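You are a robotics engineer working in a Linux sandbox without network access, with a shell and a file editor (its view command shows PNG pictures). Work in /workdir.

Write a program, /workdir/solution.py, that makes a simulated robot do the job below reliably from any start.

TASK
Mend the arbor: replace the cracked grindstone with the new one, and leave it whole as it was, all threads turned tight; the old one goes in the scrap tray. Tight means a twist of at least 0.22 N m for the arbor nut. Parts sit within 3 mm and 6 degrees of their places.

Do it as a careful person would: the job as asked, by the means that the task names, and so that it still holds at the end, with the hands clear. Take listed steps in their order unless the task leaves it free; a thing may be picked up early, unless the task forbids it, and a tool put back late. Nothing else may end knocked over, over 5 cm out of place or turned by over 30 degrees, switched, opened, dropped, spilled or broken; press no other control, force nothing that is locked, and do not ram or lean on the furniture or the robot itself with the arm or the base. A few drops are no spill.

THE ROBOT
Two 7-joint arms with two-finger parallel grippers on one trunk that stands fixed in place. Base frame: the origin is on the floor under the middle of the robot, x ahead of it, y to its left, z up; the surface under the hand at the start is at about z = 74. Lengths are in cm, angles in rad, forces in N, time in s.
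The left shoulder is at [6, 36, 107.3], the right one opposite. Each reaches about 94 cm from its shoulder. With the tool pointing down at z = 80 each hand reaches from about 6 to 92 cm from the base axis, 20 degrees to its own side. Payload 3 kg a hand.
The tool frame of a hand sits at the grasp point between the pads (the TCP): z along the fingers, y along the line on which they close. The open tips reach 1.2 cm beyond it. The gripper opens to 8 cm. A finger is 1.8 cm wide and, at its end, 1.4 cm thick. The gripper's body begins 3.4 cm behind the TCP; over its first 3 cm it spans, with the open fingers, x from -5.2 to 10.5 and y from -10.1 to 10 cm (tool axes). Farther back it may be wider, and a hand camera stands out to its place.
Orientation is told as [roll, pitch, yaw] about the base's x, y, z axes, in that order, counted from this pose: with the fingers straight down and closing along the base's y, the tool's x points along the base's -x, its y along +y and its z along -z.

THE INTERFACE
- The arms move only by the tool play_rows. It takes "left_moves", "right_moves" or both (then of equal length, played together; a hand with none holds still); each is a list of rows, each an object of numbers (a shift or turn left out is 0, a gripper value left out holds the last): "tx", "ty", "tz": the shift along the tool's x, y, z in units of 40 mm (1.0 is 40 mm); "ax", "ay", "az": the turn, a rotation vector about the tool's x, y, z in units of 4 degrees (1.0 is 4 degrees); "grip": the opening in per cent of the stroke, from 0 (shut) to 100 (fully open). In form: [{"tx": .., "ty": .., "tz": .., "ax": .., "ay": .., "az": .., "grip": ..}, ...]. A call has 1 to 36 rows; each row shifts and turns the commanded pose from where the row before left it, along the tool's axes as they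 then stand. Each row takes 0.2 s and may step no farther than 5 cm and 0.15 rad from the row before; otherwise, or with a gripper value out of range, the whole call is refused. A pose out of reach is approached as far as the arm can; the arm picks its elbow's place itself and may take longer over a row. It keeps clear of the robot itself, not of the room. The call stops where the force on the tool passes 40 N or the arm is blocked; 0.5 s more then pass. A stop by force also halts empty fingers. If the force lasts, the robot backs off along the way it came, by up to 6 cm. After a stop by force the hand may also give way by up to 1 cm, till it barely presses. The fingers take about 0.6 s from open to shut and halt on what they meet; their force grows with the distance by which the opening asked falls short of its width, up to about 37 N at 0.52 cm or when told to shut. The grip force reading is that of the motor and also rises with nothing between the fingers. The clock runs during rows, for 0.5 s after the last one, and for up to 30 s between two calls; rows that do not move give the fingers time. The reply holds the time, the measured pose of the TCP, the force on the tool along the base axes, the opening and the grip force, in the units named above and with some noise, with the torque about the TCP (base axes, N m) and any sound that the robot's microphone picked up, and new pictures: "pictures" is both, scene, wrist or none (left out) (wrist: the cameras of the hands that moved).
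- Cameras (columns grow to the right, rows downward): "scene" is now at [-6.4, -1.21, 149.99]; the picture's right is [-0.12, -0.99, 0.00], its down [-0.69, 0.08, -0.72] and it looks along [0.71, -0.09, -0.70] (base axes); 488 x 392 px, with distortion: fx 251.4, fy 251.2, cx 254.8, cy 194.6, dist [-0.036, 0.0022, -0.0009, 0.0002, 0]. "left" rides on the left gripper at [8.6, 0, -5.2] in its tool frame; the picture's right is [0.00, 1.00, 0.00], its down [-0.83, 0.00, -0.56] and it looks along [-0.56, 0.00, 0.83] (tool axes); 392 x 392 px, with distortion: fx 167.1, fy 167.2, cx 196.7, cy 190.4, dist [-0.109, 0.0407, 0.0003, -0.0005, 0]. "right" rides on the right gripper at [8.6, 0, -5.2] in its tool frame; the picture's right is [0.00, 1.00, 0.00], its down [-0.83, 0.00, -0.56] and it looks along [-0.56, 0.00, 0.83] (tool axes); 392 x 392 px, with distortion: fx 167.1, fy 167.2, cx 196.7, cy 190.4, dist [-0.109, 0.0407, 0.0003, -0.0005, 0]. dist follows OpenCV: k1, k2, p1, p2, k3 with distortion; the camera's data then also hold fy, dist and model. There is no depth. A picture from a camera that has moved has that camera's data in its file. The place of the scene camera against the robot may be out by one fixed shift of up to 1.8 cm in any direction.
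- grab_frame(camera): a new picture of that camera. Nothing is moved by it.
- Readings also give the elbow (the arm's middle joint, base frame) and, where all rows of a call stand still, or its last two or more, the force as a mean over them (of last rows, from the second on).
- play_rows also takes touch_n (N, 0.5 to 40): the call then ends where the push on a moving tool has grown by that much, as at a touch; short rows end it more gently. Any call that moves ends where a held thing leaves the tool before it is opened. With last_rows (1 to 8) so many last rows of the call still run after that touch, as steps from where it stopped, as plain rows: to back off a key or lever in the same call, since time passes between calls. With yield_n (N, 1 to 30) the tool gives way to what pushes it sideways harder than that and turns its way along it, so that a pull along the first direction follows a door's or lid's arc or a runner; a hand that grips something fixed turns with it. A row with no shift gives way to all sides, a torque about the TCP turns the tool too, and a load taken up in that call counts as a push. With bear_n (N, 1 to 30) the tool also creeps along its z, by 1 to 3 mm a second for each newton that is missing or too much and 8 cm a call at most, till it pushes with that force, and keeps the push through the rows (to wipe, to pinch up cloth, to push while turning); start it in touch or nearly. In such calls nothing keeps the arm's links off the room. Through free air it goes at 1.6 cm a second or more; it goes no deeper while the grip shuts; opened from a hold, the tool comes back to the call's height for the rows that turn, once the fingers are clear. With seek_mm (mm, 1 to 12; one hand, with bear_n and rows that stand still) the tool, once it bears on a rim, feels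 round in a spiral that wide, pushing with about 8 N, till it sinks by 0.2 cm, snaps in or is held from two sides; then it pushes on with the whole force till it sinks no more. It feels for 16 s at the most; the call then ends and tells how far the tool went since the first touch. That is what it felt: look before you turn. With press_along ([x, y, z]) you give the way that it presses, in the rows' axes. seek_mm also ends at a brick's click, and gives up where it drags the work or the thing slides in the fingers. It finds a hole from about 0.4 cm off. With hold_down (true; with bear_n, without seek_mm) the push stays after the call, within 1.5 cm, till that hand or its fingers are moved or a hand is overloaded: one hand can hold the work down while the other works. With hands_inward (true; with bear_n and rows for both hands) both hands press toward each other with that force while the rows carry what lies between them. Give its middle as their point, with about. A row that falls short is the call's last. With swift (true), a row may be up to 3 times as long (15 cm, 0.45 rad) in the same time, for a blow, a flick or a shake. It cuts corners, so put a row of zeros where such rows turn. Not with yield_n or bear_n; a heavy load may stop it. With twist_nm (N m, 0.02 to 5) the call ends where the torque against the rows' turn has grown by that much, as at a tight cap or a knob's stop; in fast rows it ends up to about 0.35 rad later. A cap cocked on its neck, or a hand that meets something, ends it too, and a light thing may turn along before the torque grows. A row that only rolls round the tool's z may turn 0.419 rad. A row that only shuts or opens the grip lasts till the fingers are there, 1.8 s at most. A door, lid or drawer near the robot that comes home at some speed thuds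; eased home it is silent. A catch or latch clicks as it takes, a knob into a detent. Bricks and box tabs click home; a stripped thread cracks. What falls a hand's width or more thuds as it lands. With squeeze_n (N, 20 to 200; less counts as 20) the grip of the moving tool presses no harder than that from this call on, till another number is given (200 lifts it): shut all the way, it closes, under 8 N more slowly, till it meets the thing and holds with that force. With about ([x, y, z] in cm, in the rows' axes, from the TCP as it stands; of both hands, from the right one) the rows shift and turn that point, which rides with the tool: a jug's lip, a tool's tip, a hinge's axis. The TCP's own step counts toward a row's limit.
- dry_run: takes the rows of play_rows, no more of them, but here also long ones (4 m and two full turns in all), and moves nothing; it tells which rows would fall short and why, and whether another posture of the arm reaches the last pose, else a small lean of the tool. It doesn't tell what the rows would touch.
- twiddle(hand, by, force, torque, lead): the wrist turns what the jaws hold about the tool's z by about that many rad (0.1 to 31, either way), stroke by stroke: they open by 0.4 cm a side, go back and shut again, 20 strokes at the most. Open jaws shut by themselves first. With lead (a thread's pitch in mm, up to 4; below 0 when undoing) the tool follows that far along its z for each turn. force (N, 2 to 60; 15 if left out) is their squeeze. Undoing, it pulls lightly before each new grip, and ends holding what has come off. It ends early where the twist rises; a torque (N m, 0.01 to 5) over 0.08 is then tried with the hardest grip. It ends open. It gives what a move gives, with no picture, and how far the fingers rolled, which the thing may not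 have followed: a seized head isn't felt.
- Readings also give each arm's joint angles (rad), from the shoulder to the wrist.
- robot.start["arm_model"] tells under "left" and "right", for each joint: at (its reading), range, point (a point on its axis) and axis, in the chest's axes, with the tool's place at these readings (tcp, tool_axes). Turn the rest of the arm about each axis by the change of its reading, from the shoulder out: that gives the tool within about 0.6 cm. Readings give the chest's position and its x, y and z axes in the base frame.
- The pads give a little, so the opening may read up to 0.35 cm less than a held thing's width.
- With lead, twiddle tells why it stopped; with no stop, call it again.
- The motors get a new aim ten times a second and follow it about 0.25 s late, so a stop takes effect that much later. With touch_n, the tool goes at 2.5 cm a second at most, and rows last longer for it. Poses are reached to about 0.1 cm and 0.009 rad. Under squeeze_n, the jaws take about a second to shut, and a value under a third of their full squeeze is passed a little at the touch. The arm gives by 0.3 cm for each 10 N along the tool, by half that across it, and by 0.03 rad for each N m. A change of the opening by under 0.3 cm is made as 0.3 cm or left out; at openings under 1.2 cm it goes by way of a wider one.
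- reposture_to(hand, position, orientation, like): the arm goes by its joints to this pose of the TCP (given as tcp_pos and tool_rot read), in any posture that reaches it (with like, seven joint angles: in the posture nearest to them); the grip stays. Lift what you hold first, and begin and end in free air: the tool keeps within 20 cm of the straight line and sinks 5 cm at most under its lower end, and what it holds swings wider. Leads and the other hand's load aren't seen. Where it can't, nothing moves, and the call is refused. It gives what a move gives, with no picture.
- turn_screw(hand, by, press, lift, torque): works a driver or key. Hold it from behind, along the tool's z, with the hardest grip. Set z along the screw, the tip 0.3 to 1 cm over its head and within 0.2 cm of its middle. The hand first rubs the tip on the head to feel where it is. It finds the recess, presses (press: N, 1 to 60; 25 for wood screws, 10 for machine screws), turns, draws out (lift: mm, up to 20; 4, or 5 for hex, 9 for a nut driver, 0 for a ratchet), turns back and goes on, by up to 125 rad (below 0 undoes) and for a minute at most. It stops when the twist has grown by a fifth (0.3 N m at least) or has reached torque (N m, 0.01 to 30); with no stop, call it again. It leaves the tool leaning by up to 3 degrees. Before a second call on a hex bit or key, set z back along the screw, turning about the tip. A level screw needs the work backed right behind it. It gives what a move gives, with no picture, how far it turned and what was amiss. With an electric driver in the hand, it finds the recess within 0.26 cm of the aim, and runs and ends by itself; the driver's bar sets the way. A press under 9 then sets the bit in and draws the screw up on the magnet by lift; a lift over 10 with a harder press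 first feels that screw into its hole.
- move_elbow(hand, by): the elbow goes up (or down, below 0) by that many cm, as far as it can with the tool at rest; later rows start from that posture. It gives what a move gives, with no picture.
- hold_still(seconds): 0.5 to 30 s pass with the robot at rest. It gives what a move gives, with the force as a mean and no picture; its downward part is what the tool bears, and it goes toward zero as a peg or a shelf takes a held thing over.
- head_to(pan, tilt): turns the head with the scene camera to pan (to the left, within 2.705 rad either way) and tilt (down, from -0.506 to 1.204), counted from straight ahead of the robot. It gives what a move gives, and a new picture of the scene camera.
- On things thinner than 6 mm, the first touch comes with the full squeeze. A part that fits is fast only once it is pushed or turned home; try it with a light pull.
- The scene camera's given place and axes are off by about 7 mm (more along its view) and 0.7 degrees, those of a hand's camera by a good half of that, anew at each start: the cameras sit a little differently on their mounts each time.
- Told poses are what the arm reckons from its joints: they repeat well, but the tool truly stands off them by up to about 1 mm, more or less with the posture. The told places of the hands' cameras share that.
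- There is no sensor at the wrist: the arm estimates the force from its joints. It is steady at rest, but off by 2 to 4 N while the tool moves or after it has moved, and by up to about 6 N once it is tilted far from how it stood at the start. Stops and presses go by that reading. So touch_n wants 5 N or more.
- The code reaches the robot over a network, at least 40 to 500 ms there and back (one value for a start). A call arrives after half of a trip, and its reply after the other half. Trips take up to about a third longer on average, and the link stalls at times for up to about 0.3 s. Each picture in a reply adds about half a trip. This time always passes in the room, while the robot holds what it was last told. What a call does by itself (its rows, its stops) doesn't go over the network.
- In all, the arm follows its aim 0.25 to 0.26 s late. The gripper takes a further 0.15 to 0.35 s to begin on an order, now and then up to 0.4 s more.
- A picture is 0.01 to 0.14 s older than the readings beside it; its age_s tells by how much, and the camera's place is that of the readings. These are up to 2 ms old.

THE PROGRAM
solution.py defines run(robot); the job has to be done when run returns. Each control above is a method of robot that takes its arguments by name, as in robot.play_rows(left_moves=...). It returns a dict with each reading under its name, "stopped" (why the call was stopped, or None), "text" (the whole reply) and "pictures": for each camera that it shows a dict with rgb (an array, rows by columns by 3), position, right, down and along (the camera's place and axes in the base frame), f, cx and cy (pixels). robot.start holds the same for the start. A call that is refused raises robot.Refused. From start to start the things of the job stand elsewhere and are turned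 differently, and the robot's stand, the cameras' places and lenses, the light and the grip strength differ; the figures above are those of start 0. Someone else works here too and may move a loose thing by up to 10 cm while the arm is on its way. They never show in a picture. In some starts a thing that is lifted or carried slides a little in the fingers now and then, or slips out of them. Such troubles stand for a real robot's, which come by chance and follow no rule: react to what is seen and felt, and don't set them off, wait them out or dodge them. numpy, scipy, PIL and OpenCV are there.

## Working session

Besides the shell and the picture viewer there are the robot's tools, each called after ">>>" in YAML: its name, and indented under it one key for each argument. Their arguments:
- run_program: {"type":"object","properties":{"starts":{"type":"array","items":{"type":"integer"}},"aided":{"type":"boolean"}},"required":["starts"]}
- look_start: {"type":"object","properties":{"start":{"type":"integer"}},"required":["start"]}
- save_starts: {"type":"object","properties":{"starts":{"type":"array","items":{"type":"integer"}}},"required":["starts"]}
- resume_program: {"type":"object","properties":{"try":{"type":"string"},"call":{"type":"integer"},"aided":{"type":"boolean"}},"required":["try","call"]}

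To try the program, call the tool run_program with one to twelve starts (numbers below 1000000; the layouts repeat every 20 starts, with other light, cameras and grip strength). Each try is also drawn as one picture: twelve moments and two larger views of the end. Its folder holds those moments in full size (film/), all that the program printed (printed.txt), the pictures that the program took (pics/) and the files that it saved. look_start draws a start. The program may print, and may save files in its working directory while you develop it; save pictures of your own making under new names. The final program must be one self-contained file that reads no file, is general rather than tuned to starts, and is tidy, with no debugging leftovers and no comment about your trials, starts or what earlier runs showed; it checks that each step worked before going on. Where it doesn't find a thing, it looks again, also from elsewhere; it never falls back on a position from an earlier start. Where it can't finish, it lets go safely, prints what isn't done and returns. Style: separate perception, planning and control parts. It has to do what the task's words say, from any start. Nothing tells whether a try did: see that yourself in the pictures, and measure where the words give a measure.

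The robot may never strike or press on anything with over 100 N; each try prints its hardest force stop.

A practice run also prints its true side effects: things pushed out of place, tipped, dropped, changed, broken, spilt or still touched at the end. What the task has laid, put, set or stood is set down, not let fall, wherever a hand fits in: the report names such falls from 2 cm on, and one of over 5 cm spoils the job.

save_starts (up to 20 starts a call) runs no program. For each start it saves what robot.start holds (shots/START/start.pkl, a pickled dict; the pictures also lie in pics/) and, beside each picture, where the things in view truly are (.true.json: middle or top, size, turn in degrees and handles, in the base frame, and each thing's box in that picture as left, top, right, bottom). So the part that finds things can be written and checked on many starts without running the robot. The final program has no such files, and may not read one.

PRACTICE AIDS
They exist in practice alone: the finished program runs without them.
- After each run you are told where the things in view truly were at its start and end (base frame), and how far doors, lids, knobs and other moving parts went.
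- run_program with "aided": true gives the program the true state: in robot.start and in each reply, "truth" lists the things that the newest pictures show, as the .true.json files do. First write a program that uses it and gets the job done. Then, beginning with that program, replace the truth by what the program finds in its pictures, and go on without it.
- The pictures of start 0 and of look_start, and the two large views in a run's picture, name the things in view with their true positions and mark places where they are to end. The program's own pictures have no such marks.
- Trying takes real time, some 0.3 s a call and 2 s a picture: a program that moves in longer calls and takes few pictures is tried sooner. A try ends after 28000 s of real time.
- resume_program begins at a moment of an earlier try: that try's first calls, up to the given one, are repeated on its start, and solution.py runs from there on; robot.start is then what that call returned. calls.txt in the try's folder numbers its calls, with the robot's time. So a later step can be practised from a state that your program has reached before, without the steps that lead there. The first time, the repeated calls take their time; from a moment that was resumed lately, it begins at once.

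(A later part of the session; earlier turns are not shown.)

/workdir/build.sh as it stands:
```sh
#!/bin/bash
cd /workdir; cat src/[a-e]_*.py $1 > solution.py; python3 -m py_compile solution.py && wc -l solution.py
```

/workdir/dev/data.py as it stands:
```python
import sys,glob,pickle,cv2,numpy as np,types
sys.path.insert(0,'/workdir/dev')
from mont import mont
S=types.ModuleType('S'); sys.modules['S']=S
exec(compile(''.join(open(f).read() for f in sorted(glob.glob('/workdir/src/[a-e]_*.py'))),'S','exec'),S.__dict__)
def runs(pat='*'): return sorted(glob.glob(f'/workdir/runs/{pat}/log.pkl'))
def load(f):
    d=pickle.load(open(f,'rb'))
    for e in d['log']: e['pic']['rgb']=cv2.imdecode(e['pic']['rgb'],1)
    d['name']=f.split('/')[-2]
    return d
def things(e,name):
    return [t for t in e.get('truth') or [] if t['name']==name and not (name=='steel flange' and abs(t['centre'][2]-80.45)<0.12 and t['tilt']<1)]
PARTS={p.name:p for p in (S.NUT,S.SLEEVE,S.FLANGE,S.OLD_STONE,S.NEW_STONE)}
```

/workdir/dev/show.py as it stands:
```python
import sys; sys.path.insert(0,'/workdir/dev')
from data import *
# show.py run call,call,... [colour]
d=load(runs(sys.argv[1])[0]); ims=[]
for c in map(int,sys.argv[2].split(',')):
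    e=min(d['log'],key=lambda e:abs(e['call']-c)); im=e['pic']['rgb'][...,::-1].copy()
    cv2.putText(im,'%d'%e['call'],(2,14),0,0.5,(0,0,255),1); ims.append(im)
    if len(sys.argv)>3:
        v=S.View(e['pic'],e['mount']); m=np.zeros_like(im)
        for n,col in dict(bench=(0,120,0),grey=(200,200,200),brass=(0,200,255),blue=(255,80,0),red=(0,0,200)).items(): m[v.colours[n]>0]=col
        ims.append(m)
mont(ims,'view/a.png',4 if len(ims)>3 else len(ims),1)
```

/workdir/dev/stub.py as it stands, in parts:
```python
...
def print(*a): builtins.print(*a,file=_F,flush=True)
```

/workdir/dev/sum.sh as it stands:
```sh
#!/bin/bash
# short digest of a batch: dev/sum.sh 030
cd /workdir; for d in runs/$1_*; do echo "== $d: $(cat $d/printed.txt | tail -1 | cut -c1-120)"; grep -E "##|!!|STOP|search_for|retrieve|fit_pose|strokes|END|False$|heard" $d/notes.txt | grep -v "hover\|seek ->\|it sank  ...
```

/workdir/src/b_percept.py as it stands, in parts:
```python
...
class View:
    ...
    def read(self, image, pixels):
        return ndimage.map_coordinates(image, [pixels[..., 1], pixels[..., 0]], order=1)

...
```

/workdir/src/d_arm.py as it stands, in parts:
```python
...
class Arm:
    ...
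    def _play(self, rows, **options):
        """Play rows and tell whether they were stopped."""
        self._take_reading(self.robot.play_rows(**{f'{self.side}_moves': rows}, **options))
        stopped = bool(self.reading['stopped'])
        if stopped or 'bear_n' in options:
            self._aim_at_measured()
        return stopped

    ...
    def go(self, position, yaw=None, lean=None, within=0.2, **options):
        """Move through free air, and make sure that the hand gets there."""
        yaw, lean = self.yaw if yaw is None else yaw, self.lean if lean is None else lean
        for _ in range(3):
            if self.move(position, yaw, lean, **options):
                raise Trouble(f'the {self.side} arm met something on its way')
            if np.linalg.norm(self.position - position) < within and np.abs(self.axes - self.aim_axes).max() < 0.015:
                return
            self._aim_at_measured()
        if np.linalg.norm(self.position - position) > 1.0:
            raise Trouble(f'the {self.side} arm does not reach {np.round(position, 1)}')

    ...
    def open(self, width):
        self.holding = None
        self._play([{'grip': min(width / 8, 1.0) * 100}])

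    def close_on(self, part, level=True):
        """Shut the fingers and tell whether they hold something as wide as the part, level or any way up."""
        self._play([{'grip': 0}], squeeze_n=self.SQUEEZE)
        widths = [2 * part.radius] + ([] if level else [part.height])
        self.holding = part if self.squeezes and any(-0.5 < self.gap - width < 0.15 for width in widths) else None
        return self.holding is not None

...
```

>>> run_program:
  starts: [41,42,43,44,46,48,49,50,51,53,56,57]
  aided: true

```text
start 41: the program ran to its end; ended at 770 s after 396 calls; force stops 0; side effects: none; picture: runs/034_start41/film.png
truly, at the start (base frame, cm): new grindstone middle [52.0, -25.6, 75.2], turned -51.0 degrees; steel flange middle [66.5, -11.0, 83.8], turned -90.0 degrees; spacer sleeve middle [66.5, -11.0, 85.0], turned -90.0 degrees; arbor nut middle [66.5, -11.0, 86.4], turned -90.0 degrees; cracked grindstone middle [66.5, -11.0, 82.1], turned -90.0 degrees; arbor tray top [62.3, 5.1, 74.4], turned -86.0 degrees; scrap tray middle [62.3, 5.1, 75.5], turned -86.0 degrees; polish bar middle [59.0, 28.5, 74.8], turned 3.0 degrees; dressing stick middle [74.5, 28.5, 74.8], turned -4.0 degrees; brown mailer right inner wall middle [59.7, 40.6, 74.1], turned to 0.0 degrees (shut 90.0, open 0.0); leaflet middle [86.4, -13.6, 87.3], turned -98.0 degrees; brown mailer right wall top middle [59.7, 44.5, 74.1], turned to 0.0 degrees (shut 90.0, open 0.0)
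truly, at the end (base frame, cm): new grindstone middle [66.5, -11.0, 82.1], turned -52.0 degrees; steel flange middle [66.6, -10.9, 83.8], turned -91.0 degrees; spacer sleeve middle [66.5, -11.0, 85.0], turned -126.0 degrees; arbor nut middle [66.5, -11.0, 86.4], turned -147.0 degrees; cracked grindstone middle [61.9, 5.2, 75.6], turned -44.0 degrees; arbor tray top [62.3, 5.1, 74.4], turned -86.0 degrees; brown mailer right front ear middle [50.3, 49.9, 74.1], turned to -0.0 degrees (shut 90.0, open 0.0); brown mailer right inner wall middle [59.7, 40.6, 74.1], turned to 0.0 degrees (shut 90.0, open 0.0); polish bar middle [59.0, 28.5, 74.8], turned 3.0 degrees; brown mailer right wall top middle [59.7, 44.5, 74.1], turned to 0.0 degrees (shut 90.0, open 0.0); brown mailer right outer wall middle [59.7, 48.5, 74.1], turned to -0.0 degrees (shut 90.0, open 0.0); brown mailer front wall middle [50.2, 62.0, 74.1], turned to -0.0 degrees (shut 90.0, open 0.0)
truly, parts that move: brown mailer right inner wall turns from 90 (shut) to 0 (open) degrees: 0 at the start, 0 to 0 on the way, 0 at the end; brown mailer right wall top turns from 90 (shut) to 0 (open) degrees: 0 at the start, 0 to 0 on the way, 0 at the end; brown mailer right outer wall turns from 90 (shut) to 0 (open) degrees: -0 at the start, -0 to -0 on the way, -0 at the end; brown mailer right front ear turns from 90 (shut) to 0 (open) degrees: -0 at the start, -0 to -0 on the way, -0 at the end; brown mailer front wall turns from 90 (shut) to 0 (open) degrees: -0 at the start, -0 to -0 on the way, -0 at the end
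The arbor is mended.

start 42: the program ran to its end; ended at 782 s after 383 calls; force stops 1, the hardest at 40 N; side effects: none; picture: runs/034_start42/film.png
truly, at the start (base frame, cm): new grindstone middle [60.7, -36.8, 75.2], turned -76.0 degrees; steel flange middle [71.5, -16.0, 83.8], turned -90.0 degrees; arbor nut middle [71.5, -16.0, 86.4], turned -90.0 degrees; cracked grindstone middle [71.5, -16.0, 82.1], turned -90.0 degrees; arbor tray top [60.0, -3.7, 74.4], turned -68.0 degrees; scrap tray middle [60.0, -3.7, 75.5], turned -68.0 degrees; polish bar middle [64.0, 23.5, 74.8], turned 3.0 degrees
truly, at the end (base frame, cm): new grindstone middle [71.5, -15.9, 82.1], turned -80.0 degrees; steel flange middle [71.5, -15.9, 83.8], turned -73.0 degrees; arbor nut middle [71.5, -16.0, 86.4], turned -127.0 degrees; cracked grindstone middle [60.2, -3.6, 75.6], turned -107.0 degrees; arbor tray top [60.0, -3.7, 74.4], turned -68.0 degrees; brown mailer right front ear middle [55.3, 44.9, 74.1], turned to -0.0 degrees (shut 90.0, open 0.0); brown mailer right wall top middle [64.7, 39.5, 74.1], turned to 0.0 degrees (shut 90.0, open 0.0); brown mailer right inner wall middle [64.7, 35.6, 74.1], turned to 0.0 degrees (shut 90.0, open 0.0); brown mailer front wall middle [55.2, 57.0, 74.1], turned to -0.0 degrees (shut 90.0, open 0.0); brown mailer right outer wall middle [64.7, 43.5, 74.1], turned to -0.0 degrees (shut 90.0, open 0.0); polish bar middle [64.0, 23.5, 74.8], turned 3.0 degrees
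truly, parts that move: brown mailer right front ear turns from 90 (shut) to 0 (open) degrees: -0 at the start, -0 to -0 on the way, -0 at the end; brown mailer right wall top turns from 90 (shut) to 0 (open) degrees: 0 at the start, 0 to 0 on the way, 0 at the end; brown mailer right inner wall turns from 90 (shut) to 0 (open) degrees: 0 at the start, 0 to 0 on the way, 0 at the end; brown mailer front wall turns from 90 (shut) to 0 (open) degrees: -0 at the start, -0 to -0 on the way, -0 at the end; brown mailer right outer wall turns from 90 (shut) to 0 (open) degrees: -0 at the start, -0 to -0 on the way, -0 at the end
The arbor is mended.

start 43: the program ran to its end; ended at 788 s after 383 calls; force stops 0; side effects: none; picture: runs/034_start43/film.png
truly, at the start (base frame, cm): new grindstone middle [57.3, -22.2, 75.2], turned -159.0 degrees; steel flange middle [66.5, -11.0, 83.8], turned -90.0 degrees; spacer sleeve middle [66.5, -11.0, 85.0], turned -90.0 degrees; arbor nut middle [66.5, -11.0, 86.4], turned -90.0 degrees; cracked grindstone middle [66.5, -11.0, 82.1], turned -90.0 degrees; arbor tray top [61.0, 8.9, 74.4], turned -63.0 degrees; scrap tray middle [61.0, 8.9, 75.5], turned -63.0 degrees; polish bar middle [59.0, 28.5, 74.8], turned 3.0 degrees; dressing stick middle [74.5, 28.5, 74.8], turned -4.0 degrees; brown mailer right inner wall middle [59.7, 40.6, 74.1], turned to 0.0 degrees (shut 90.0, open 0.0)
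truly, at the end (base frame, cm): new grindstone middle [66.5, -10.9, 82.1], turned -156.0 degrees; steel flange middle [66.5, -10.9, 83.8], turned -90.0 degrees; spacer sleeve middle [66.5, -10.9, 85.0], turned -96.0 degrees; arbor nut middle [66.5, -11.0, 86.4], turned -142.0 degrees; cracked grindstone middle [61.1, 9.2, 75.6], turned -101.0 degrees; arbor tray top [61.0, 8.9, 74.4], turned -63.0 degrees; brown mailer right front ear middle [50.3, 49.9, 74.1], turned to -0.0 degrees (shut 90.0, open 0.0); brown mailer right inner wall middle [59.7, 40.6, 74.1], turned to 0.0 degrees (shut 90.0, open 0.0); polish bar middle [59.0, 28.5, 74.8], turned 3.0 degrees; brown mailer right wall top middle [59.7, 44.5, 74.1], turned to 0.0 degrees (shut 90.0, open 0.0); brown mailer right outer wall middle [59.7, 48.5, 74.1], turned to -0.0 degrees (shut 90.0, open 0.0); brown mailer front wall middle [50.2, 62.0, 74.1], turned to -0.0 degrees (shut 90.0, open 0.0)
truly, parts that move: brown mailer right inner wall turns from 90 (shut) to 0 (open) degrees: 0 at the start, 0 to 0 on the way, 0 at the end; brown mailer right wall top turns from 90 (shut) to 0 (open) degrees: 0 at the start, 0 to 0 on the way, 0 at the end; brown mailer right outer wall turns from 90 (shut) to 0 (open) degrees: -0 at the start, -0 to -0 on the way, -0 at the end; brown mailer right front ear turns from 90 (shut) to 0 (open) degrees: -0 at the start, -0 to -0 on the way, -0 at the end; brown mailer front wall turns from 90 (shut) to 0 (open) degrees: -0 at the start, -0 to -0 on the way, -0 at the end; brown mailer right back ear turns from 90 (shut) to 0 (open) degrees: 0 at the start, 0 to 0 on the way, 0 at the end
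The arbor is mended.

start 44: the program ran to its end; ended at 662 s after 356 calls; force stops 0; side effects: none; picture: runs/034_start44/film.png
truly, at the start (base frame, cm): new grindstone middle [68.0, -9.3, 75.2], turned -176.0 degrees; steel flange middle [61.5, -16.0, 83.8], turned -90.0 degrees; spacer sleeve middle [61.5, -16.0, 85.0], turned -90.0 degrees; arbor nut middle [61.5, -16.0, 86.4], turned -90.0 degrees; cracked grindstone middle [61.5, -16.0, 82.1], turned -90.0 degrees; arbor tray top [54.1, 5.6, 74.4], turned -60.0 degrees; polish bar middle [54.0, 23.5, 74.8], turned 3.0 degrees; dressing stick middle [69.5, 23.5, 74.8], turned -4.0 degrees; scrap tray middle [54.1, 5.6, 75.5], turned -60.0 degrees
truly, at the end (base frame, cm): new grindstone middle [61.5, -16.0, 82.1], turned 173.0 degrees; steel flange middle [61.5, -16.0, 83.8], turned -90.0 degrees; spacer sleeve middle [61.5, -16.1, 85.0], turned -91.0 degrees; arbor nut middle [61.5, -16.0, 86.4], turned -141.0 degrees; cracked grindstone middle [54.1, 5.9, 75.6], turned -101.0 degrees; arbor tray top [54.1, 5.6, 74.4], turned -60.0 degrees; brown mailer right front ear middle [45.3, 44.9, 74.1], turned to -0.0 degrees (shut 90.0, open 0.0); brown mailer right wall top middle [54.8, 39.5, 74.1], turned to 0.0 degrees (shut 90.0, open 0.0); brown mailer right inner wall middle [54.8, 35.6, 74.1], turned to 0.0 degrees (shut 90.0, open 0.0); brown mailer right outer wall middle [54.8, 43.5, 74.1], turned to -0.0 degrees (shut 90.0, open 0.0); polish bar middle [54.0, 23.5, 74.8], turned 3.0 degrees; brown mailer front wall middle [45.2, 57.0, 74.1], turned to -0.0 degrees (shut 90.0, open 0.0); brown mailer middle [54.8, 57.0, 74.1], turned -90.0 degrees; brown mailer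 right back ear middle [64.2, 44.9, 74.1], turned to 0.0 degrees (shut 90.0, open 0.0)
truly, parts that move: brown mailer right inner wall turns from 90 (shut) to 0 (open) degrees: 0 at the start, 0 to 0 on the way, 0 at the end; brown mailer right wall top turns from 90 (shut) to 0 (open) degrees: 0 at the start, 0 to 0 on the way, 0 at the end; brown mailer right outer wall turns from 90 (shut) to 0 (open) degrees: -0 at the start, -0 to -0 on the way, -0 at the end; brown mailer right front ear turns from 90 (shut) to 0 (open) degrees: -0 at the start, -0 to -0 on the way, -0 at the end; brown mailer front wall turns from 90 (shut) to 0 (open) degrees: -0 at the start, -0 to -0 on the way, -0 at the end; brown mailer right back ear turns from 90 (shut) to 0 (open) degrees: 0 at the start, 0 to 0 on the way, 0 at the end
The arbor is mended.

start 46: the program ran to its end; ended at 703 s after 364 calls; force stops 0; side effects: none; picture: runs/034_start46/film.png
truly, at the start (base frame, cm): new grindstone middle [55.2, -17.2, 75.2], turned -78.0 degrees; steel flange middle [66.5, -11.0, 83.8], turned -90.0 degrees; spacer sleeve middle [66.5, -11.0, 85.0], turned -90.0 degrees; arbor nut middle [66.5, -11.0, 86.4], turned -90.0 degrees; cracked grindstone middle [66.5, -11.0, 82.1], turned -90.0 degrees; arbor tray top [64.8, 9.0, 74.4], turned -108.0 degrees; scrap tray middle [64.8, 9.0, 75.5], turned -108.0 degrees; polish bar middle [59.0, 28.5, 74.8], turned 3.0 degrees; dressing stick middle [74.5, 28.5, 74.8], turned -4.0 degrees; leaflet middle [86.9, -8.3, 87.3], turned -94.0 degrees; brown mailer right inner wall middle [59.8, 40.6, 74.1], turned to 0.0 degrees (shut 90.0, open 0.0)
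truly, at the end (base frame, cm): new grindstone middle [66.5, -10.9, 82.1], turned -78.0 degrees; steel flange middle [66.5, -11.1, 83.8], turned -90.0 degrees; spacer sleeve middle [66.5, -10.9, 85.0], turned -96.0 degrees; arbor nut middle [66.5, -11.0, 86.4], turned -143.0 degrees; cracked grindstone middle [64.9, 9.3, 75.6], turned -67.0 degrees; arbor tray top [64.8, 9.0, 74.4], turned -108.0 degrees; brown mailer right front ear middle [50.3, 49.9, 74.1], turned to -0.0 degrees (shut 90.0, open 0.0); brown mailer right inner wall middle [59.8, 40.6, 74.1], turned to 0.0 degrees (shut 90.0, open 0.0); polish bar middle [59.0, 28.5, 74.8], turned 3.0 degrees; brown mailer right wall top middle [59.8, 44.5, 74.1], turned to 0.0 degrees (shut 90.0, open 0.0); brown mailer right outer wall middle [59.8, 48.5, 74.1], turned to -0.0 degrees (shut 90.0, open 0.0); brown mailer front wall middle [50.2, 62.0, 74.1], turned to -0.0 degrees (shut 90.0, open 0.0)
truly, parts that move: brown mailer right inner wall turns from 90 (shut) to 0 (open) degrees: 0 at the start, 0 to 0 on the way, 0 at the end; brown mailer right wall top turns from 90 (shut) to 0 (open) degrees: 0 at the start, 0 to 0 on the way, 0 at the end; brown mailer right front ear turns from 90 (shut) to 0 (open) degrees: -0 at the start, -0 to -0 on the way, -0 at the end; brown mailer right outer wall turns from 90 (shut) to 0 (open) degrees: -0 at the start, -0 to -0 on the way, -0 at the end; brown mailer front wall turns from 90 (shut) to 0 (open) degrees: -0 at the start, -0 to -0 on the way, -0 at the end; brown mailer right back ear turns from 90 (shut) to 0 (open) degrees: 0 at the start, 0 to 0 on the way, 0 at the end
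The arbor is mended.

start 48: the program ran to its end; ended at 675 s after 353 calls; force stops 0; side effects: none; picture: runs/034_start48/film.png
truly, at the start (base frame, cm): new grindstone middle [60.2, -17.8, 75.2], turned -120.0 degrees; steel flange middle [76.5, -11.0, 83.8], turned -90.0 degrees; arbor nut middle [76.5, -11.0, 86.4], turned -90.0 degrees; cracked grindstone middle [76.5, -11.0, 82.1], turned -90.0 degrees; arbor tray top [61.6, -4.3, 74.4], turned -98.0 degrees; scrap tray middle [61.6, -4.3, 75.5], turned -98.0 degrees
truly, at the end (base frame, cm): new grindstone middle [76.5, -11.0, 82.1], turned -160.0 degrees; steel flange middle [76.6, -11.0, 83.8], turned -90.0 degrees; arbor nut middle [76.5, -11.0, 86.4], turned -143.0 degrees; cracked grindstone middle [61.7, -4.4, 75.6], turned -136.0 degrees; arbor tray top [61.6, -4.3, 74.4], turned -98.0 degrees; brown mailer right front ear middle [60.3, 49.9, 74.1], turned to -0.0 degrees (shut 90.0, open 0.0)
truly, parts that move: brown mailer right front ear turns from 90 (shut) to 0 (open) degrees: -0 at the start, -0 to -0 on the way, -0 at the end
The arbor is mended.

start 49: the program ran to its end; ended at 696 s after 350 calls; force stops 0; side effects: none; picture: runs/034_start49/film.png
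truly, at the start (base frame, cm): new grindstone middle [40.2, -9.0, 75.2], turned 89.0 degrees; steel flange middle [46.5, -11.0, 83.8], turned -90.0 degrees; spacer sleeve middle [46.5, -11.0, 85.0], turned -90.0 degrees; arbor nut middle [46.5, -11.0, 86.4], turned -90.0 degrees; cracked grindstone middle [46.5, -11.0, 82.1], turned -90.0 degrees; arbor tray top [37.0, 6.9, 74.4], turned -99.0 degrees; leaflet middle [73.6, -5.3, 87.3], turned -107.0 degrees; dressing stick middle [54.5, 28.5, 74.8], turned -4.0 degrees; polish bar middle [39.0, 28.5, 74.8], turned 3.0 degrees; scrap tray middle [37.0, 6.9, 75.5], turned -99.0 degrees
truly, at the end (base frame, cm): new grindstone middle [46.5, -10.9, 82.1], turned 66.0 degrees; steel flange middle [46.5, -11.0, 83.8], turned -90.0 degrees; spacer sleeve middle [46.5, -11.0, 85.0], turned -90.0 degrees; arbor nut middle [46.5, -11.0, 86.4], turned -141.0 degrees; cracked grindstone middle [37.4, 6.9, 75.6], turned -142.0 degrees; arbor tray top [37.0, 6.9, 74.4], turned -99.0 degrees; brown mailer right inner wall middle [39.7, 40.6, 74.1], turned to 0.0 degrees (shut 90.0, open 0.0); brown mailer right wall top middle [39.7, 44.5, 74.1], turned to 0.0 degrees (shut 90.0, open 0.0); polish bar middle [39.0, 28.5, 74.8], turned 3.0 degrees; brown mailer right outer wall middle [39.7, 48.5, 74.1], turned to -0.0 degrees (shut 90.0, open 0.0); brown mailer right back ear middle [49.1, 49.9, 74.1], turned to 0.0 degrees (shut 90.0, open 0.0); dressing stick middle [54.5, 28.5, 74.8], turned -4.0 degrees; brown mailer right front ear middle [30.3, 49.9, 74.1], turned to -0.0 degrees (shut 90.0, open 0.0); brown mailer right lid wing middle [58.7, 50.6, 74.1], turned to 0.0 degrees (shut 90.0, open 0.0); brown mailer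 middle [39.7, 62.0, 74.1], turned -90.0 degrees; leaflet middle [73.6, -5.3, 87.3], turned -107.0 degrees
truly, parts that move: brown mailer right inner wall turns from 90 (shut) to 0 (open) degrees: 0 at the start, 0 to 0 on the way, 0 at the end; brown mailer right wall top turns from 90 (shut) to 0 (open) degrees: 0 at the start, 0 to 0 on the way, 0 at the end; brown mailer right outer wall turns from 90 (shut) to 0 (open) degrees: -0 at the start, -0 to -0 on the way, -0 at the end; brown mailer right back ear turns from 90 (shut) to 0 (open) degrees: 0 at the start, 0 to 0 on the way, 0 at the end; brown mailer right front ear turns from 90 (shut) to 0 (open) degrees: -0 at the start, -0 to -0 on the way, -0 at the end; brown mailer right lid wing turns from 90 (shut) to 0 (open) degrees: 0 at the start, 0 to 0 on the way, 0 at the end
The arbor is mended.

start 50: the program ran to its end; ended at 675 s after 356 calls; force stops 0; side effects: none; picture: runs/034_start50/film.png
truly, at the start (base frame, cm): new grindstone middle [70.7, -23.3, 75.2], turned 148.0 degrees; steel flange middle [66.5, -11.0, 83.8], turned -90.0 degrees; spacer sleeve middle [66.5, -11.0, 85.0], turned -90.0 degrees; arbor nut middle [66.5, -11.0, 86.4], turned -90.0 degrees; cracked grindstone middle [66.5, -11.0, 82.1], turned -90.0 degrees; arbor tray top [59.5, 11.1, 74.4], turned -107.0 degrees; polish bar middle [59.0, 28.5, 74.8], turned 3.0 degrees; dressing stick middle [74.5, 28.5, 74.8], turned -4.0 degrees; scrap tray middle [59.5, 11.1, 75.5], turned -107.0 degrees; brown mailer right inner wall middle [59.7, 40.6, 74.1], turned to 0.0 degrees (shut 90.0, open 0.0); brown mailer right wall top middle [59.7, 44.5, 74.1], turned to 0.0 degrees (shut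 90.0, open 0.0); brown mailer right outer wall middle [59.7, 48.5, 74.1], turned to -0.0 degrees (shut 90.0, open 0.0); brown mailer right back ear middle [69.1, 49.9, 74.1], turned to 0.0 degrees (shut 90.0, open 0.0)
truly, at the end (base frame, cm): new grindstone middle [66.4, -11.0, 82.1], turned 160.0 degrees; steel flange middle [66.6, -10.9, 83.8], turned -91.0 degrees; spacer sleeve middle [66.5, -10.9, 85.0], turned -90.0 degrees; arbor nut middle [66.5, -11.0, 86.4], turned -143.0 degrees; cracked grindstone middle [59.9, 11.3, 75.6], turned -67.0 degrees; arbor tray top [59.5, 11.1, 74.4], turned -107.0 degrees; brown mailer right front ear middle [50.3, 49.9, 74.1], turned to -0.0 degrees (shut 90.0, open 0.0); brown mailer right inner wall middle [59.7, 40.6, 74.1], turned to 0.0 degrees (shut 90.0, open 0.0); polish bar middle [59.0, 28.5, 74.8], turned 3.0 degrees; brown mailer right wall top middle [59.7, 44.5, 74.1], turned to 0.0 degrees (shut 90.0, open 0.0); brown mailer right outer wall middle [59.7, 48.5, 74.1], turned to -0.0 degrees (shut 90.0, open 0.0); brown mailer front wall middle [50.2, 62.0, 74.1], turned to -0.0 degrees (shut 90.0, open 0.0)
truly, parts that move: brown mailer right inner wall turns from 90 (shut) to 0 (open) degrees: 0 at the start, 0 to 0 on the way, 0 at the end; brown mailer right wall top turns from 90 (shut) to 0 (open) degrees: 0 at the start, 0 to 0 on the way, 0 at the end; brown mailer right outer wall turns from 90 (shut) to 0 (open) degrees: -0 at the start, -0 to -0 on the way, -0 at the end; brown mailer right back ear turns from 90 (shut) to 0 (open) degrees: 0 at the start, 0 to 0 on the way, 0 at the end; brown mailer right front ear turns from 90 (shut) to 0 (open) degrees: -0 at the start, -0 to -0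 on the way, -0 at the end; brown mailer front wall turns from 90 (shut) to 0 (open) degrees: -0 at the start, -0 to -0 on the way, -0 at the end
The arbor is mended.

start 51: the program ran to its end; ended at 713 s after 376 calls; force stops 0; side effects: none; picture: runs/034_start51/film.png
truly, at the start (base frame, cm): new grindstone middle [44.1, -32.2, 75.2], turned 71.0 degrees; steel flange middle [46.5, -11.0, 83.8], turned -90.0 degrees; spacer sleeve middle [46.5, -11.0, 85.0], turned -90.0 degrees; arbor nut middle [46.5, -11.0, 86.4], turned -90.0 degrees; cracked grindstone middle [46.5, -11.0, 82.1], turned -90.0 degrees; arbor tray top [41.7, 10.4, 74.4], turned -60.0 degrees; scrap tray middle [41.7, 10.4, 75.5], turned -60.0 degrees; leaflet middle [64.5, -8.2, 87.3], turned -93.0 degrees; polish bar middle [39.0, 28.5, 74.8], turned 3.0 degrees; dressing stick middle [54.5, 28.5, 74.8], turned -4.0 degrees
truly, at the end (base frame, cm): new grindstone middle [46.5, -11.0, 82.1], turned 70.0 degrees; steel flange middle [46.5, -10.9, 83.8], turned -90.0 degrees; arbor nut middle [46.5, -11.0, 86.4], turned -142.0 degrees; cracked grindstone middle [41.9, 10.4, 75.6], turned -101.0 degrees; arbor tray top [41.7, 10.4, 74.4], turned -60.0 degrees; brown mailer right inner wall middle [39.7, 40.6, 74.1], turned to 0.0 degrees (shut 90.0, open 0.0); brown mailer right wall top middle [39.7, 44.5, 74.1], turned to 0.0 degrees (shut 90.0, open 0.0); polish bar middle [39.0, 28.5, 74.8], turned 3.0 degrees; brown mailer right outer wall middle [39.7, 48.5, 74.1], turned to -0.0 degrees (shut 90.0, open 0.0); leaflet middle [64.5, -8.2, 87.3], turned -93.0 degrees; brown mailer right back ear middle [49.1, 49.9, 74.1], turned to 0.0 degrees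 (shut 90.0, open 0.0); dressing stick middle [54.5, 28.5, 74.8], turned -4.0 degrees; brown mailer right front ear middle [30.3, 49.9, 74.1], turned to -0.0 degrees (shut 90.0, open 0.0); brown mailer right lid wing middle [58.7, 50.6, 74.1], turned to 0.0 degrees (shut 90.0, open 0.0); brown mailer middle [39.7, 62.0, 74.1], turned -90.0 degrees; brown mailer back wall middle [49.3, 62.0, 74.1], turned to -0.0 degrees (shut 90.0, open 0.0)
truly, parts that move: brown mailer right inner wall turns from 90 (shut) to 0 (open) degrees: 0 at the start, 0 to 0 on the way, 0 at the end; brown mailer right wall top turns from 90 (shut) to 0 (open) degrees: 0 at the start, 0 to 0 on the way, 0 at the end; brown mailer right outer wall turns from 90 (shut) to 0 (open) degrees: -0 at the start, -0 to -0 on the way, -0 at the end; brown mailer right back ear turns from 90 (shut) to 0 (open) degrees: 0 at the start, 0 to 0 on the way, 0 at the end; brown mailer right front ear turns from 90 (shut) to 0 (open) degrees: -0 at the start, -0 to -0 on the way, -0 at the end; brown mailer right lid wing turns from 90 (shut) to 0 (open) degrees: 0 at the start, 0 to 0 on the way, 0 at the end; brown mailer back wall turns from 90 (shut) to 0 (open) degrees: -0 at the start, -0 to -0 on the way, -0 at the end
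The arbor is mended.

start 53: the program ran to its end; ended at 884 s after 420 calls; force stops 0; side effects: none; picture: runs/034_start53/film.png
truly, at the start (base frame, cm): new grindstone middle [74.1, -27.6, 75.2], turned -179.0 degrees; steel flange middle [76.5, -11.0, 83.8], turned -90.0 degrees; spacer sleeve middle [76.5, -11.0, 85.0], turned -90.0 degrees; arbor nut middle [76.5, -11.0, 86.4], turned -90.0 degrees; cracked grindstone middle [76.5, -11.0, 82.1], turned -90.0 degrees; arbor tray top [81.2, 10.5, 74.4], turned -112.0 degrees; polish bar middle [69.0, 28.5, 74.8], turned 3.0 degrees; scrap tray middle [81.2, 10.5, 75.5], turned -112.0 degrees
truly, at the end (base frame, cm): new grindstone middle [76.5, -11.1, 82.1], turned -179.0 degrees; steel flange middle [76.5, -11.0, 83.8], turned -90.0 degrees; arbor nut middle [76.5, -11.0, 86.4], turned 175.0 degrees; cracked grindstone middle [80.9, 10.8, 75.6], turned -90.0 degrees; arbor tray top [81.2, 10.5, 74.4], turned -112.0 degrees; brown mailer right front ear middle [60.3, 49.9, 74.1], turned to -0.0 degrees (shut 90.0, open 0.0)
truly, parts that move: brown mailer right front ear turns from 90 (shut) to 0 (open) degrees: -0 at the start, -0 to -0 on the way, -0 at the end; brown mailer right inner wall turns from 90 (shut) to 0 (open) degrees: 0 at the start, 0 to 0 on the way, 0 at the end; brown mailer right wall top turns from 90 (shut) to 0 (open) degrees: 0 at the start, 0 to 0 on the way, 0 at the end; brown mailer right outer wall turns from 90 (shut) to 0 (open) degrees: -0 at the start, -0 to -0 on the way, -0 at the end; brown mailer right back ear turns from 90 (shut) to 0 (open) degrees: 0 at the start, 0 to 0 on the way, 0 at the end; brown mailer right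 lid wing turns from 90 (shut) to 0 (open) degrees: 0 at the start, 0 to 0 on the way, 0 at the end
The arbor is mended.

start 56: the program ran to its end; ended at 747 s after 379 calls; force stops 0; side effects: none; picture: runs/034_start56/film.png
truly, at the start (base frame, cm): new grindstone middle [60.2, -22.6, 75.2], turned -78.0 degrees; steel flange middle [66.5, -11.0, 83.8], turned -90.0 degrees; spacer sleeve middle [66.5, -11.0, 85.0], turned -90.0 degrees; arbor nut middle [66.5, -11.0, 86.4], turned -90.0 degrees; cracked grindstone middle [66.5, -11.0, 82.1], turned -90.0 degrees; arbor tray top [67.2, 7.0, 74.4], turned -98.0 degrees; scrap tray middle [67.2, 7.0, 75.5], turned -98.0 degrees; polish bar middle [59.0, 28.5, 74.8], turned 3.0 degrees; dressing stick middle [74.5, 28.5, 74.8], turned -4.0 degrees; brown mailer right inner wall middle [59.7, 40.6, 74.1], turned to 0.0 degrees (shut 90.0, open 0.0)
truly, at the end (base frame, cm): new grindstone middle [66.6, -11.0, 82.1], turned -78.0 degrees; steel flange middle [66.6, -11.0, 83.8], turned -90.0 degrees; spacer sleeve middle [66.5, -10.9, 85.0], turned -90.0 degrees; arbor nut middle [66.5, -11.0, 86.4], turned 64.0 degrees; cracked grindstone middle [67.4, 6.9, 75.6], turned -52.0 degrees; arbor tray top [67.2, 7.0, 74.4], turned -98.0 degrees; brown mailer right front ear middle [50.3, 49.9, 74.1], turned to -0.0 degrees (shut 90.0, open 0.0); brown mailer right inner wall middle [59.7, 40.6, 74.1], turned to 0.0 degrees (shut 90.0, open 0.0); polish bar middle [59.0, 28.5, 74.8], turned 3.0 degrees; brown mailer right wall top middle [59.7, 44.5, 74.1], turned to 0.0 degrees (shut 90.0, open 0.0); brown mailer right outer wall middle [59.7, 48.5, 74.1], turned to -0.0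 degrees (shut 90.0, open 0.0); brown mailer front wall middle [50.2, 62.0, 74.1], turned to -0.0 degrees (shut 90.0, open 0.0)
truly, parts that move: brown mailer right inner wall turns from 90 (shut) to 0 (open) degrees: 0 at the start, 0 to 0 on the way, 0 at the end; brown mailer right wall top turns from 90 (shut) to 0 (open) degrees: 0 at the start, 0 to 0 on the way, 0 at the end; brown mailer right front ear turns from 90 (shut) to 0 (open) degrees: -0 at the start, -0 to -0 on the way, -0 at the end; brown mailer right outer wall turns from 90 (shut) to 0 (open) degrees: -0 at the start, -0 to -0 on the way, -0 at the end; brown mailer front wall turns from 90 (shut) to 0 (open) degrees: -0 at the start, -0 to -0 on the way, -0 at the end; brown mailer right back ear turns from 90 (shut) to 0 (open) degrees: 0 at the start, 0 to 0 on the way, 0 at the end
The arbor is mended.

start 57: the program ran to its end; ended at 791 s after 358 calls; force stops 0; side effects: none; picture: runs/034_start57/film.png
truly, at the start (base frame, cm): new grindstone middle [31.8, -10.2, 75.2], turned 116.0 degrees; steel flange middle [46.5, -11.0, 83.8], turned -90.0 degrees; spacer sleeve middle [46.5, -11.0, 85.0], turned -90.0 degrees; arbor nut middle [46.5, -11.0, 86.4], turned -90.0 degrees; cracked grindstone middle [46.5, -11.0, 82.1], turned -90.0 degrees; arbor tray top [37.5, 11.0, 74.4], turned -120.0 degrees; leaflet middle [71.3, -2.4, 87.3], turned -72.0 degrees; dressing stick middle [54.5, 28.5, 74.8], turned -4.0 degrees; scrap tray middle [37.5, 11.0, 75.5], turned -120.0 degrees; polish bar middle [39.0, 28.5, 74.8], turned 3.0 degrees
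truly, at the end (base frame, cm): new grindstone middle [46.5, -10.9, 82.1], turned 116.0 degrees; steel flange middle [46.5, -11.0, 83.8], turned -90.0 degrees; spacer sleeve middle [46.4, -11.0, 85.0], turned -90.0 degrees; arbor nut middle [46.5, -11.0, 86.4], turned -146.0 degrees; cracked grindstone middle [37.6, 11.4, 75.6], turned -75.0 degrees; arbor tray top [37.5, 11.0, 74.4], turned -120.0 degrees; brown mailer right inner wall middle [39.8, 40.6, 74.1], turned to 0.0 degrees (shut 90.0, open 0.0); brown mailer right wall top middle [39.8, 44.5, 74.1], turned to 0.0 degrees (shut 90.0, open 0.0); polish bar middle [39.0, 28.5, 74.8], turned 3.0 degrees; brown mailer right outer wall middle [39.8, 48.5, 74.1], turned to -0.0 degrees (shut 90.0, open 0.0); brown mailer right back ear middle [49.2, 49.9, 74.1], turned to 0.0 degrees (shut 90.0, open 0.0); dressing stick middle [54.5, 28.5, 74.8], turned -4.0 degrees; brown mailer right front ear middle [30.3, 49.9, 74.1], turned to -0.0 degrees (shut 90.0, open 0.0); brown mailer right lid wing middle [58.7, 50.6, 74.1], turned to 0.0 degrees (shut 90.0, open 0.0); brown mailer middle [39.8, 62.0, 74.1], turned -90.0 degrees; brown mailer back wall middle [49.3, 62.0, 74.1], turned to -0.0 degrees (shut 90.0, open 0.0)
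truly, parts that move: brown mailer right inner wall turns from 90 (shut) to 0 (open) degrees: 0 at the start, 0 to 0 on the way, 0 at the end; brown mailer right wall top turns from 90 (shut) to 0 (open) degrees: 0 at the start, 0 to 0 on the way, 0 at the end; brown mailer right back ear turns from 90 (shut) to 0 (open) degrees: 0 at the start, 0 to 0 on the way, 0 at the end; brown mailer right lid wing turns from 90 (shut) to 0 (open) degrees: 0 at the start, 0 to 0 on the way, 0 at the end; brown mailer right outer wall turns from 90 (shut) to 0 (open) degrees: -0 at the start, -0 to -0 on the way, -0 at the end; brown mailer right front ear turns from 90 (shut) to 0 (open) degrees: -0 at the start, -0 to -0 on the way, -0 at the end; brown mailer back wall turns from 90 (shut) to 0 (open) degrees: -0 at the start, -0 to -0 on the way, -0 at the end
The arbor is mended.
```

```bash
cd /workdir && dev/sum.sh 034
```

```text
== runs/034_start41: The arbor is mended.
235     ['heard: thud']
235 !! slip spacer sleeve [ -3.99 -11.32  16.98] gap 0.0 ['travel', 'travel', '_cross', 'go', 'move']
268 !! slip arbor nut [ -4.41 -15.11  11.32] gap 0.0 ['g', 'take_level', 'rise', 'go', 'move']
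396 strokes ... F1.8 F0.1 F1.6 .2.2
396 END 770.0 elbow [-38.88] cpu 5.988373183
== runs/034_start42: The arbor is mended.
210 !! slip steel flange [ -0.48 -24.16   8.4 ] gap 0.0 ['g', 'take_level', 'rise', 'go', 'move']
225    STOP stopped in row 1 (right hand): the force on the tool passed its limit at 40 N (the reading [71.2, -39.47, 75.45]
226 !! slip steel flange [ -0.38 -23.4   17.07] gap 3.82 ['g', 'take_level', 'rise', 'go', 'move']
383 strokes ... F1.8 F0.2 .2.2 .2.2
383 END 782.0 elbow [-39.8] cpu 5.980683453
== runs/034_start43: The arbor is mended.
129 !! slip spacer sleeve [ 0.01  0.09 17.07] gap 0.0 ['g', 'lift_off', 'rise', 'go', 'move']
198 !! slip new grindstone [ -9.09 -11.22  10.48] gap 3.3 ['g', 'take_level', 'rise', 'go', 'move']
207    take_level right new grindstone [ 57.78 -22.51  74.  ] Stance[ 57.78 -22.51  76.7 ] yaw 0.0 lean 0.00 open 7.4 room 5.0 -> False
383 strokes ... F1.9 F0.2 .2.2 .2.2
383 END 787.7 elbow [-36.59] cpu 5.899756868
== runs/034_start44: The arbor is mended.
356 strokes F0.2 ... F2.1 ... F1.7 F0.2 .2.2 .2.2
356 END 662.2 elbow [-38.11] cpu 5.442940755
== runs/034_start46: The arbor is mended.
364 strokes ... F2.0 F0.1 .2.2 .2.2
364 END 702.9 elbow [-37.31] cpu 5.563044901
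== runs/034_start48: The arbor is mended.
353 strokes ... F1.9 F0.1 .2.2 .2.2
353 END 674.6 elbow [-38.5] cpu 5.445876169
== runs/034_start49: The arbor is mended.
350 strokes ... F1.9 F0.1 .2.2 .2.2
350 END 695.6 elbow [-35.39] cpu 5.504100519
== runs/034_start50: The arbor is mended.
356 strokes ... F1.8 F0.1 F0.2 F0.2
356 END 675.3 elbow [-36.21] cpu 5.523119855
== runs/034_start51: The arbor is mended.
376 strokes ... F2.0 F0.1 .2.2 F1.0
376 END 713.0 elbow [-36.21] cpu 5.571466237
== runs/034_start53: The arbor is mended.
188    is_scrapped -> False
420 strokes ... F0.9 F0.1 .2.2 F0.4
420 END 883.7 elbow [-35.99] cpu 6.175705017
== runs/034_start56: The arbor is mended.
119     ['heard: thud']
119 !! slip arbor nut [  5.44 -13.29  17.07] gap 0.0 ['travel', 'travel', '_cross', 'go', 'move']
379 strokes ... F1.9 F0.0 F0.3 F0.1
379 END 746.8 elbow [-36.22] cpu 5.841530691
== runs/034_start57: The arbor is mended.
358 strokes ... F1.8 F0.2 .2.2 F1.8
358 END 790.7 elbow [-36.11] cpu 5.576061708
```

```bash
cd /workdir && awk '$1>=203 && $1<=250' runs/034_start42/notes.txt | cut -c1-220; sed -n 221,232p runs/034_start42/calls.txt | cut -c1-330; echo; awk '$1>=195 && $1<=225' runs/034_start43/notes.txt | cut -c1-200
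```

```text
203    lower 80.40 -> 0.12
204    find_part steel flange [ 71.12 -40.25  74.  ] 1.50 -> [ 71.13 -40.24  74.  ]
208    lower 75.40 -> 0.04
210    STOP stopped in row 4 (right hand): the held thing left the tool; the commanded pose is now the [71.07, -40.23, 82.4]
210 !! slip steel flange [ -0.48 -24.16   8.4 ] gap 0.0 ['g', 'take_level', 'rise', 'go', 'move']
214    find_part steel flange [ 71.05 -40.2   74.  ] 14 -> [ 71.41 -39.39  74.  ]
216    hover right Stance[ 71.41 -39.39  75.4 ] yaw -0.3 lean 0.00 open 5.6 room 2.0 -> None
219    lower 80.40 -> 0.08
220    find_part steel flange [ 71.41 -39.39  74.  ] 1.50 -> [ 71.23 -39.42  74.  ]
224    lower 75.40 -> 0.06
225    STOP stopped in row 1 (right hand): the force on the tool passed its limit at 40 N (the reading [71.2, -39.47, 75.45]
226 !! slip steel flange [ -0.38 -23.4   17.07] gap 3.82 ['g', 'take_level', 'rise', 'go', 'move']
229    find_part steel flange [ 71.19 -39.46  74.  ] 14 -> [ 71.33 -39.53  74.  ]
230    hover right Stance[ 71.33 -39.53  75.4 ] yaw -0.3 lean 0.00 open 5.6 room 2.1 -> None
233    lower 80.40 -> 0.19
234    find_part steel flange [ 71.33 -39.53  74.  ] 1.50 -> [ 71.16 -39.54  74.  ]
238    lower 75.40 -> 0.04
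240    take_level right steel flange [ 71.33 -39.53  74.  ] Stance[ 71.33 -39.53  75.4 ] yaw -0.3 lean 0.00 open 5.6 room 2.1 -> True
247    rel [ 0.05  0.03 84.81] [(74.7, -65.0)]
247    put_on right steel flange -> True
247 > carry right spacer sleeve fn
249    hover right Stance[ 70.65 -31.88  75.4 ] yaw 0.0 lean 0.00 open 4.0 room 2.8 -> None
221 429.5 s play_rows
222 430.4 s play_rows
223 432.7 s play_rows
224 434.8 s play_rows
225 435.9 s play_rows
226 438.2 s play_rows
227 440.9 s play_rows
228 442.0 s play_rows
229 443.0 s play_rows
230 444.2 s play_rows
231 445.1 s play_rows
232 449.8 s play_rows

196    lower 76.70 -> 0.07
198    STOP stopped in row 5 (right hand): the held thing left the tool; the commanded pose is now the [57.45, -22.22, 84.48]
198 !! slip new grindstone [ -9.09 -11.22  10.48] gap 3.3 ['g', 'take_level', 'rise', 'go', 'move']
202    find_part new grindstone [ 57.5  -22.21  74.  ] 14 -> [ 57.78 -22.51  74.  ]
203    hover right Stance[ 57.78 -22.51  76.7 ] yaw 0.0 lean 0.00 open 7.4 room 5.0 -> None
206    lower 81.70 -> 0.10
207    find_part new grindstone [ 57.78 -22.51  74.  ] 1.50 -> None
207    take_level right new grindstone [ 57.78 -22.51  74.  ] Stance[ 57.78 -22.51  76.7 ] yaw 0.0 lean 0.00 open 7.4 room 5.0 -> False
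209    find_part new grindstone [ 57.83 -22.47  74.  ] 14 -> [ 53.83 -19.15  74.  ]
210    hover right Stance[ 53.83 -19.15  76.7 ] yaw 0.0 lean 0.00 open 7.4 room 7.7 -> None
213    lower 81.70 -> 0.24
214    find_part new grindstone [ 53.83 -19.15  74.  ] 1.50 -> [ 53.89 -19.22  74.  ]
218    lower 76.70 -> -0.04
220    take_level right new grindstone [ 53.83 -19.15  74.  ] Stance[ 53.83 -19.15  76.7 ] yaw 0.0 lean 0.00 open 7.4 room 7.7 -> True
225    rel [ 0.    0.06 84.08] [(74.7, -66.0)]
225    put_on right new grindstone -> True
225 > carry right steel flange fn
```

```bash
cd /workdir && cp solution.py /tmp/sol_keep.py && cat > solution.py <<'E'
def run(robot):
    print(robot.start['text'][:1500])
    r=robot.play_rows(right_moves=[{'grip':0}],squeeze_n=60.0,pictures='wrist')
    print(r['text'][:1800])
    print([t for t in r.get('truth') or [] if 'flange' in t['name']])
    r=robot.play_rows(right_moves=[{'tz':-0.5}]*2,pictures='wrist')
    print(r['text'][:900])
    print([t for t in r.get('truth') or [] if 'flange' in t['name']])
E
cat runs/034_start42/calls.txt | sed -n 1,3p; python dev/show.py 034_start42 204,214,220,229,234
```

```text
1 1.8 s play_rows
2 3.9 s reposture_to
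3 4.8 s play_rows
```

>>> resume_program:
  try: "034_start42"
  call: 224
  aided: true

```text
start 42: the program ran to its end; ended at 437 s after 2 calls; force stops 1, the hardest at 40 N; side effects: arbor flange1 is still touched; picture: runs/035_start42/film.png
truly, at the start (base frame, cm): new grindstone middle [60.7, -36.8, 75.2], turned -76.0 degrees; steel flange middle [71.5, -16.0, 83.8], turned -90.0 degrees; arbor nut middle [71.5, -16.0, 86.4], turned -90.0 degrees; cracked grindstone middle [71.5, -16.0, 82.1], turned -90.0 degrees; arbor tray top [60.0, -3.7, 74.4], turned -68.0 degrees; scrap tray middle [60.0, -3.7, 75.5], turned -68.0 degrees; polish bar middle [64.0, 23.5, 74.8], turned 3.0 degrees
truly, at the end (base frame, cm): new grindstone middle [71.5, -15.9, 82.2], turned -80.0 degrees; steel flange middle [71.1, -39.3, 78.5], turned -90.0 degrees; spacer sleeve middle [70.6, -31.6, 74.7], turned -90.0 degrees; arbor nut middle [60.0, -26.5, 74.7], turned -65.0 degrees; cracked grindstone middle [60.2, -3.6, 75.6], turned -107.0 degrees; arbor tray top [60.0, -3.7, 74.4], turned -68.0 degrees; leaflet middle [92.3, -26.2, 87.3], turned -88.0 degrees; scrap tray middle [60.0, -3.7, 75.5], turned -68.0 degrees; brown mailer right front ear middle [55.3, 44.9, 74.1], turned to -0.0 degrees (shut 90.0, open 0.0); brown mailer right wall top middle [64.7, 39.5, 74.1], turned to 0.0 degrees (shut 90.0, open 0.0); brown mailer right inner wall middle [64.7, 35.6, 74.1], turned to 0.0 degrees (shut 90.0, open 0.0); brown mailer front wall middle [55.2, 57.0, 74.1], turned to -0.0 degrees (shut 90.0, open 0.0); brown mailer right outer wall middle [64.7, 43.5, 74.1], turned to -0.0 degrees (shut 90.0, open 0.0); polish bar middle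 [64.0, 23.5, 74.8], turned 3.0 degrees
truly, parts that move: brown mailer right front ear turns from 90 (shut) to 0 (open) degrees: -0 at the start, -0 to -0 on the way, -0 at the end; brown mailer right wall top turns from 90 (shut) to 0 (open) degrees: 0 at the start, 0 to 0 on the way, 0 at the end; brown mailer right inner wall turns from 90 (shut) to 0 (open) degrees: 0 at the start, 0 to 0 on the way, 0 at the end; brown mailer front wall turns from 90 (shut) to 0 (open) degrees: -0 at the start, -0 to -0 on the way, -0 at the end; brown mailer right outer wall turns from 90 (shut) to 0 (open) degrees: -0 at the start, -0 to -0 on the way, -0 at the end
_force: 0.0
right_joint angles: [-0.075, 0.798, 0.023, 1.754, -0.03, 0.597, 0.264]
right_elbow: [34.3, -37.91, 123.49]
right joints allow a turn about the tool's z of: [2.269, -4.363]
chest position: [0.02, -0.0, 107.31]
chest axes: [[1.0, 0.0, 0.0], [0.0, 1.0, 0.0], [0.0, 0.0, 1.0]]
head pan, tilt: [-0.276, 0.806]
t: 435.9
left_tcp_pos: [42.02, 37.96, 109.91]
left_tool_rot: [0.002, 0.005, -0.002]
left_force: [1.6, 1.0, 2.6]
left_mean force: [1.33, 0.89, 3.62]
left_moment: [-0.25, 0.09, 0.04]
left_finger_gap: 8.01
left_grasp_force: 0.0
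left_joint angles: [-0.016, -0.606, -0.033, 2.576, -0.023, 1.176, -0.037]
left_elbow: [-5.19, 36.1, 137.99]
right_tcp_pos: [71.17, -39.44, 75.45]
right_tool_rot: [-0.004, 0.005, -0.298]
right_force: [1.3, -1.6, 0.6]
right_mean force: [-0.17, -1.05, 3.01]
right_moment: [0.03, -0.02, -0.01]
right_finger_gap: 3.72
right_grasp_force: 37.8
right_joint angles: [-0.073, 0.798, 0.021, 1.754, -0.031, 0.597, 0.267]
right_elbow: [34.3, -37.91, 123.49]
right joints allow a turn about the tool's z of: [2.269, -4.363]
chest position: [0.02, -0.0, 107.31]
chest axes: [[1.0, 0.0, 0.0], [0.0, 1.0, 0.0], [0.0, 0.0, 1.0]]
head pan, tilt: [-0.274, 0.806]
stops so far: 1, the hardest at 40 N
stopped in row 1 (right hand): the force on the tool passed its limit at 40 N (the readings are from after the stop); the commanded pose is now the measured one
[{'name': 'steel flange', 'centre': [71.1, -39.3, 74.5], 'size': [3.8, 3.8, 0.9], 'yaw': -90.0, 'tilt': 0, 'foot_top_z': [74.0, 74.9]}]
t: 437.1
left_tcp_pos: [42.03, 37.96, 109.92]
left_tool_rot: [0.002, 0.005, -0.002]
left_force: [-0.8, 1.4, 2.6]
left_moment: [-0.25, -0.1, -0.06]
left_finger_gap: 8.01
left_grasp_force: 0.0
left_joint angles: [-0.016, -0.606, -0.033, 2.576, -0.023, 1.178, -0.037]
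left_elbow: [-5.19, 36.1, 137.99]
right_tcp_pos: [71.2, -39.47, 79.51]
right_tool_rot: [-0.004, 0.005, -0.298]
right_force: [-0.1, -2.0, -2.0]
right_moment: [0.2, -0.12, -0.27]
right_finger_gap: 3.72
right_grasp_force: 36.7
right_joint angles: [-0.073, 0.71, 0.023, 1.784, -0.028, 0.654, 0.265]
right_elbow: [32.8, -37.8, 125.89]
right joints allow a turn about the tool's z of: [2.269, -4.363]
chest position: [0.03, -0.01, 107.31]
chest axes: [[1.0, 0.0, -0.0001], [0.0, 1.0, 0.0001], [0.0001, -0.0001, 1.0]]
head pan, tilt: [-0.276, 0.806]
stops so far: 1, the hardest at 40 N
[{'name': 'steel flange', 'centre': [71.1, -39.3, 78.5], 'size': [3.8, 3.8, 0.9], 'yaw': -90.0, 'tilt': 0, 'foot_top_z': [78.1, 79.0]}]
```

```bash
cd /workdir && python - <<'E'
p='src/d_arm.py'; s=open(p).read()
s=s.replace("""        self._play([{'grip': 0}], squeeze_n=self.SQUEEZE)
""","""        for _ in range(3):
            if not self._play([{'grip': 0}], squeeze_n=self.SQUEEZE):
                break
""")
open(p,'w').write(s)
E
cat dev/trace.py dev/inject.py > dev/ti.py; ./build.sh dev/ti.py
```

```text
1244 solution.py
```

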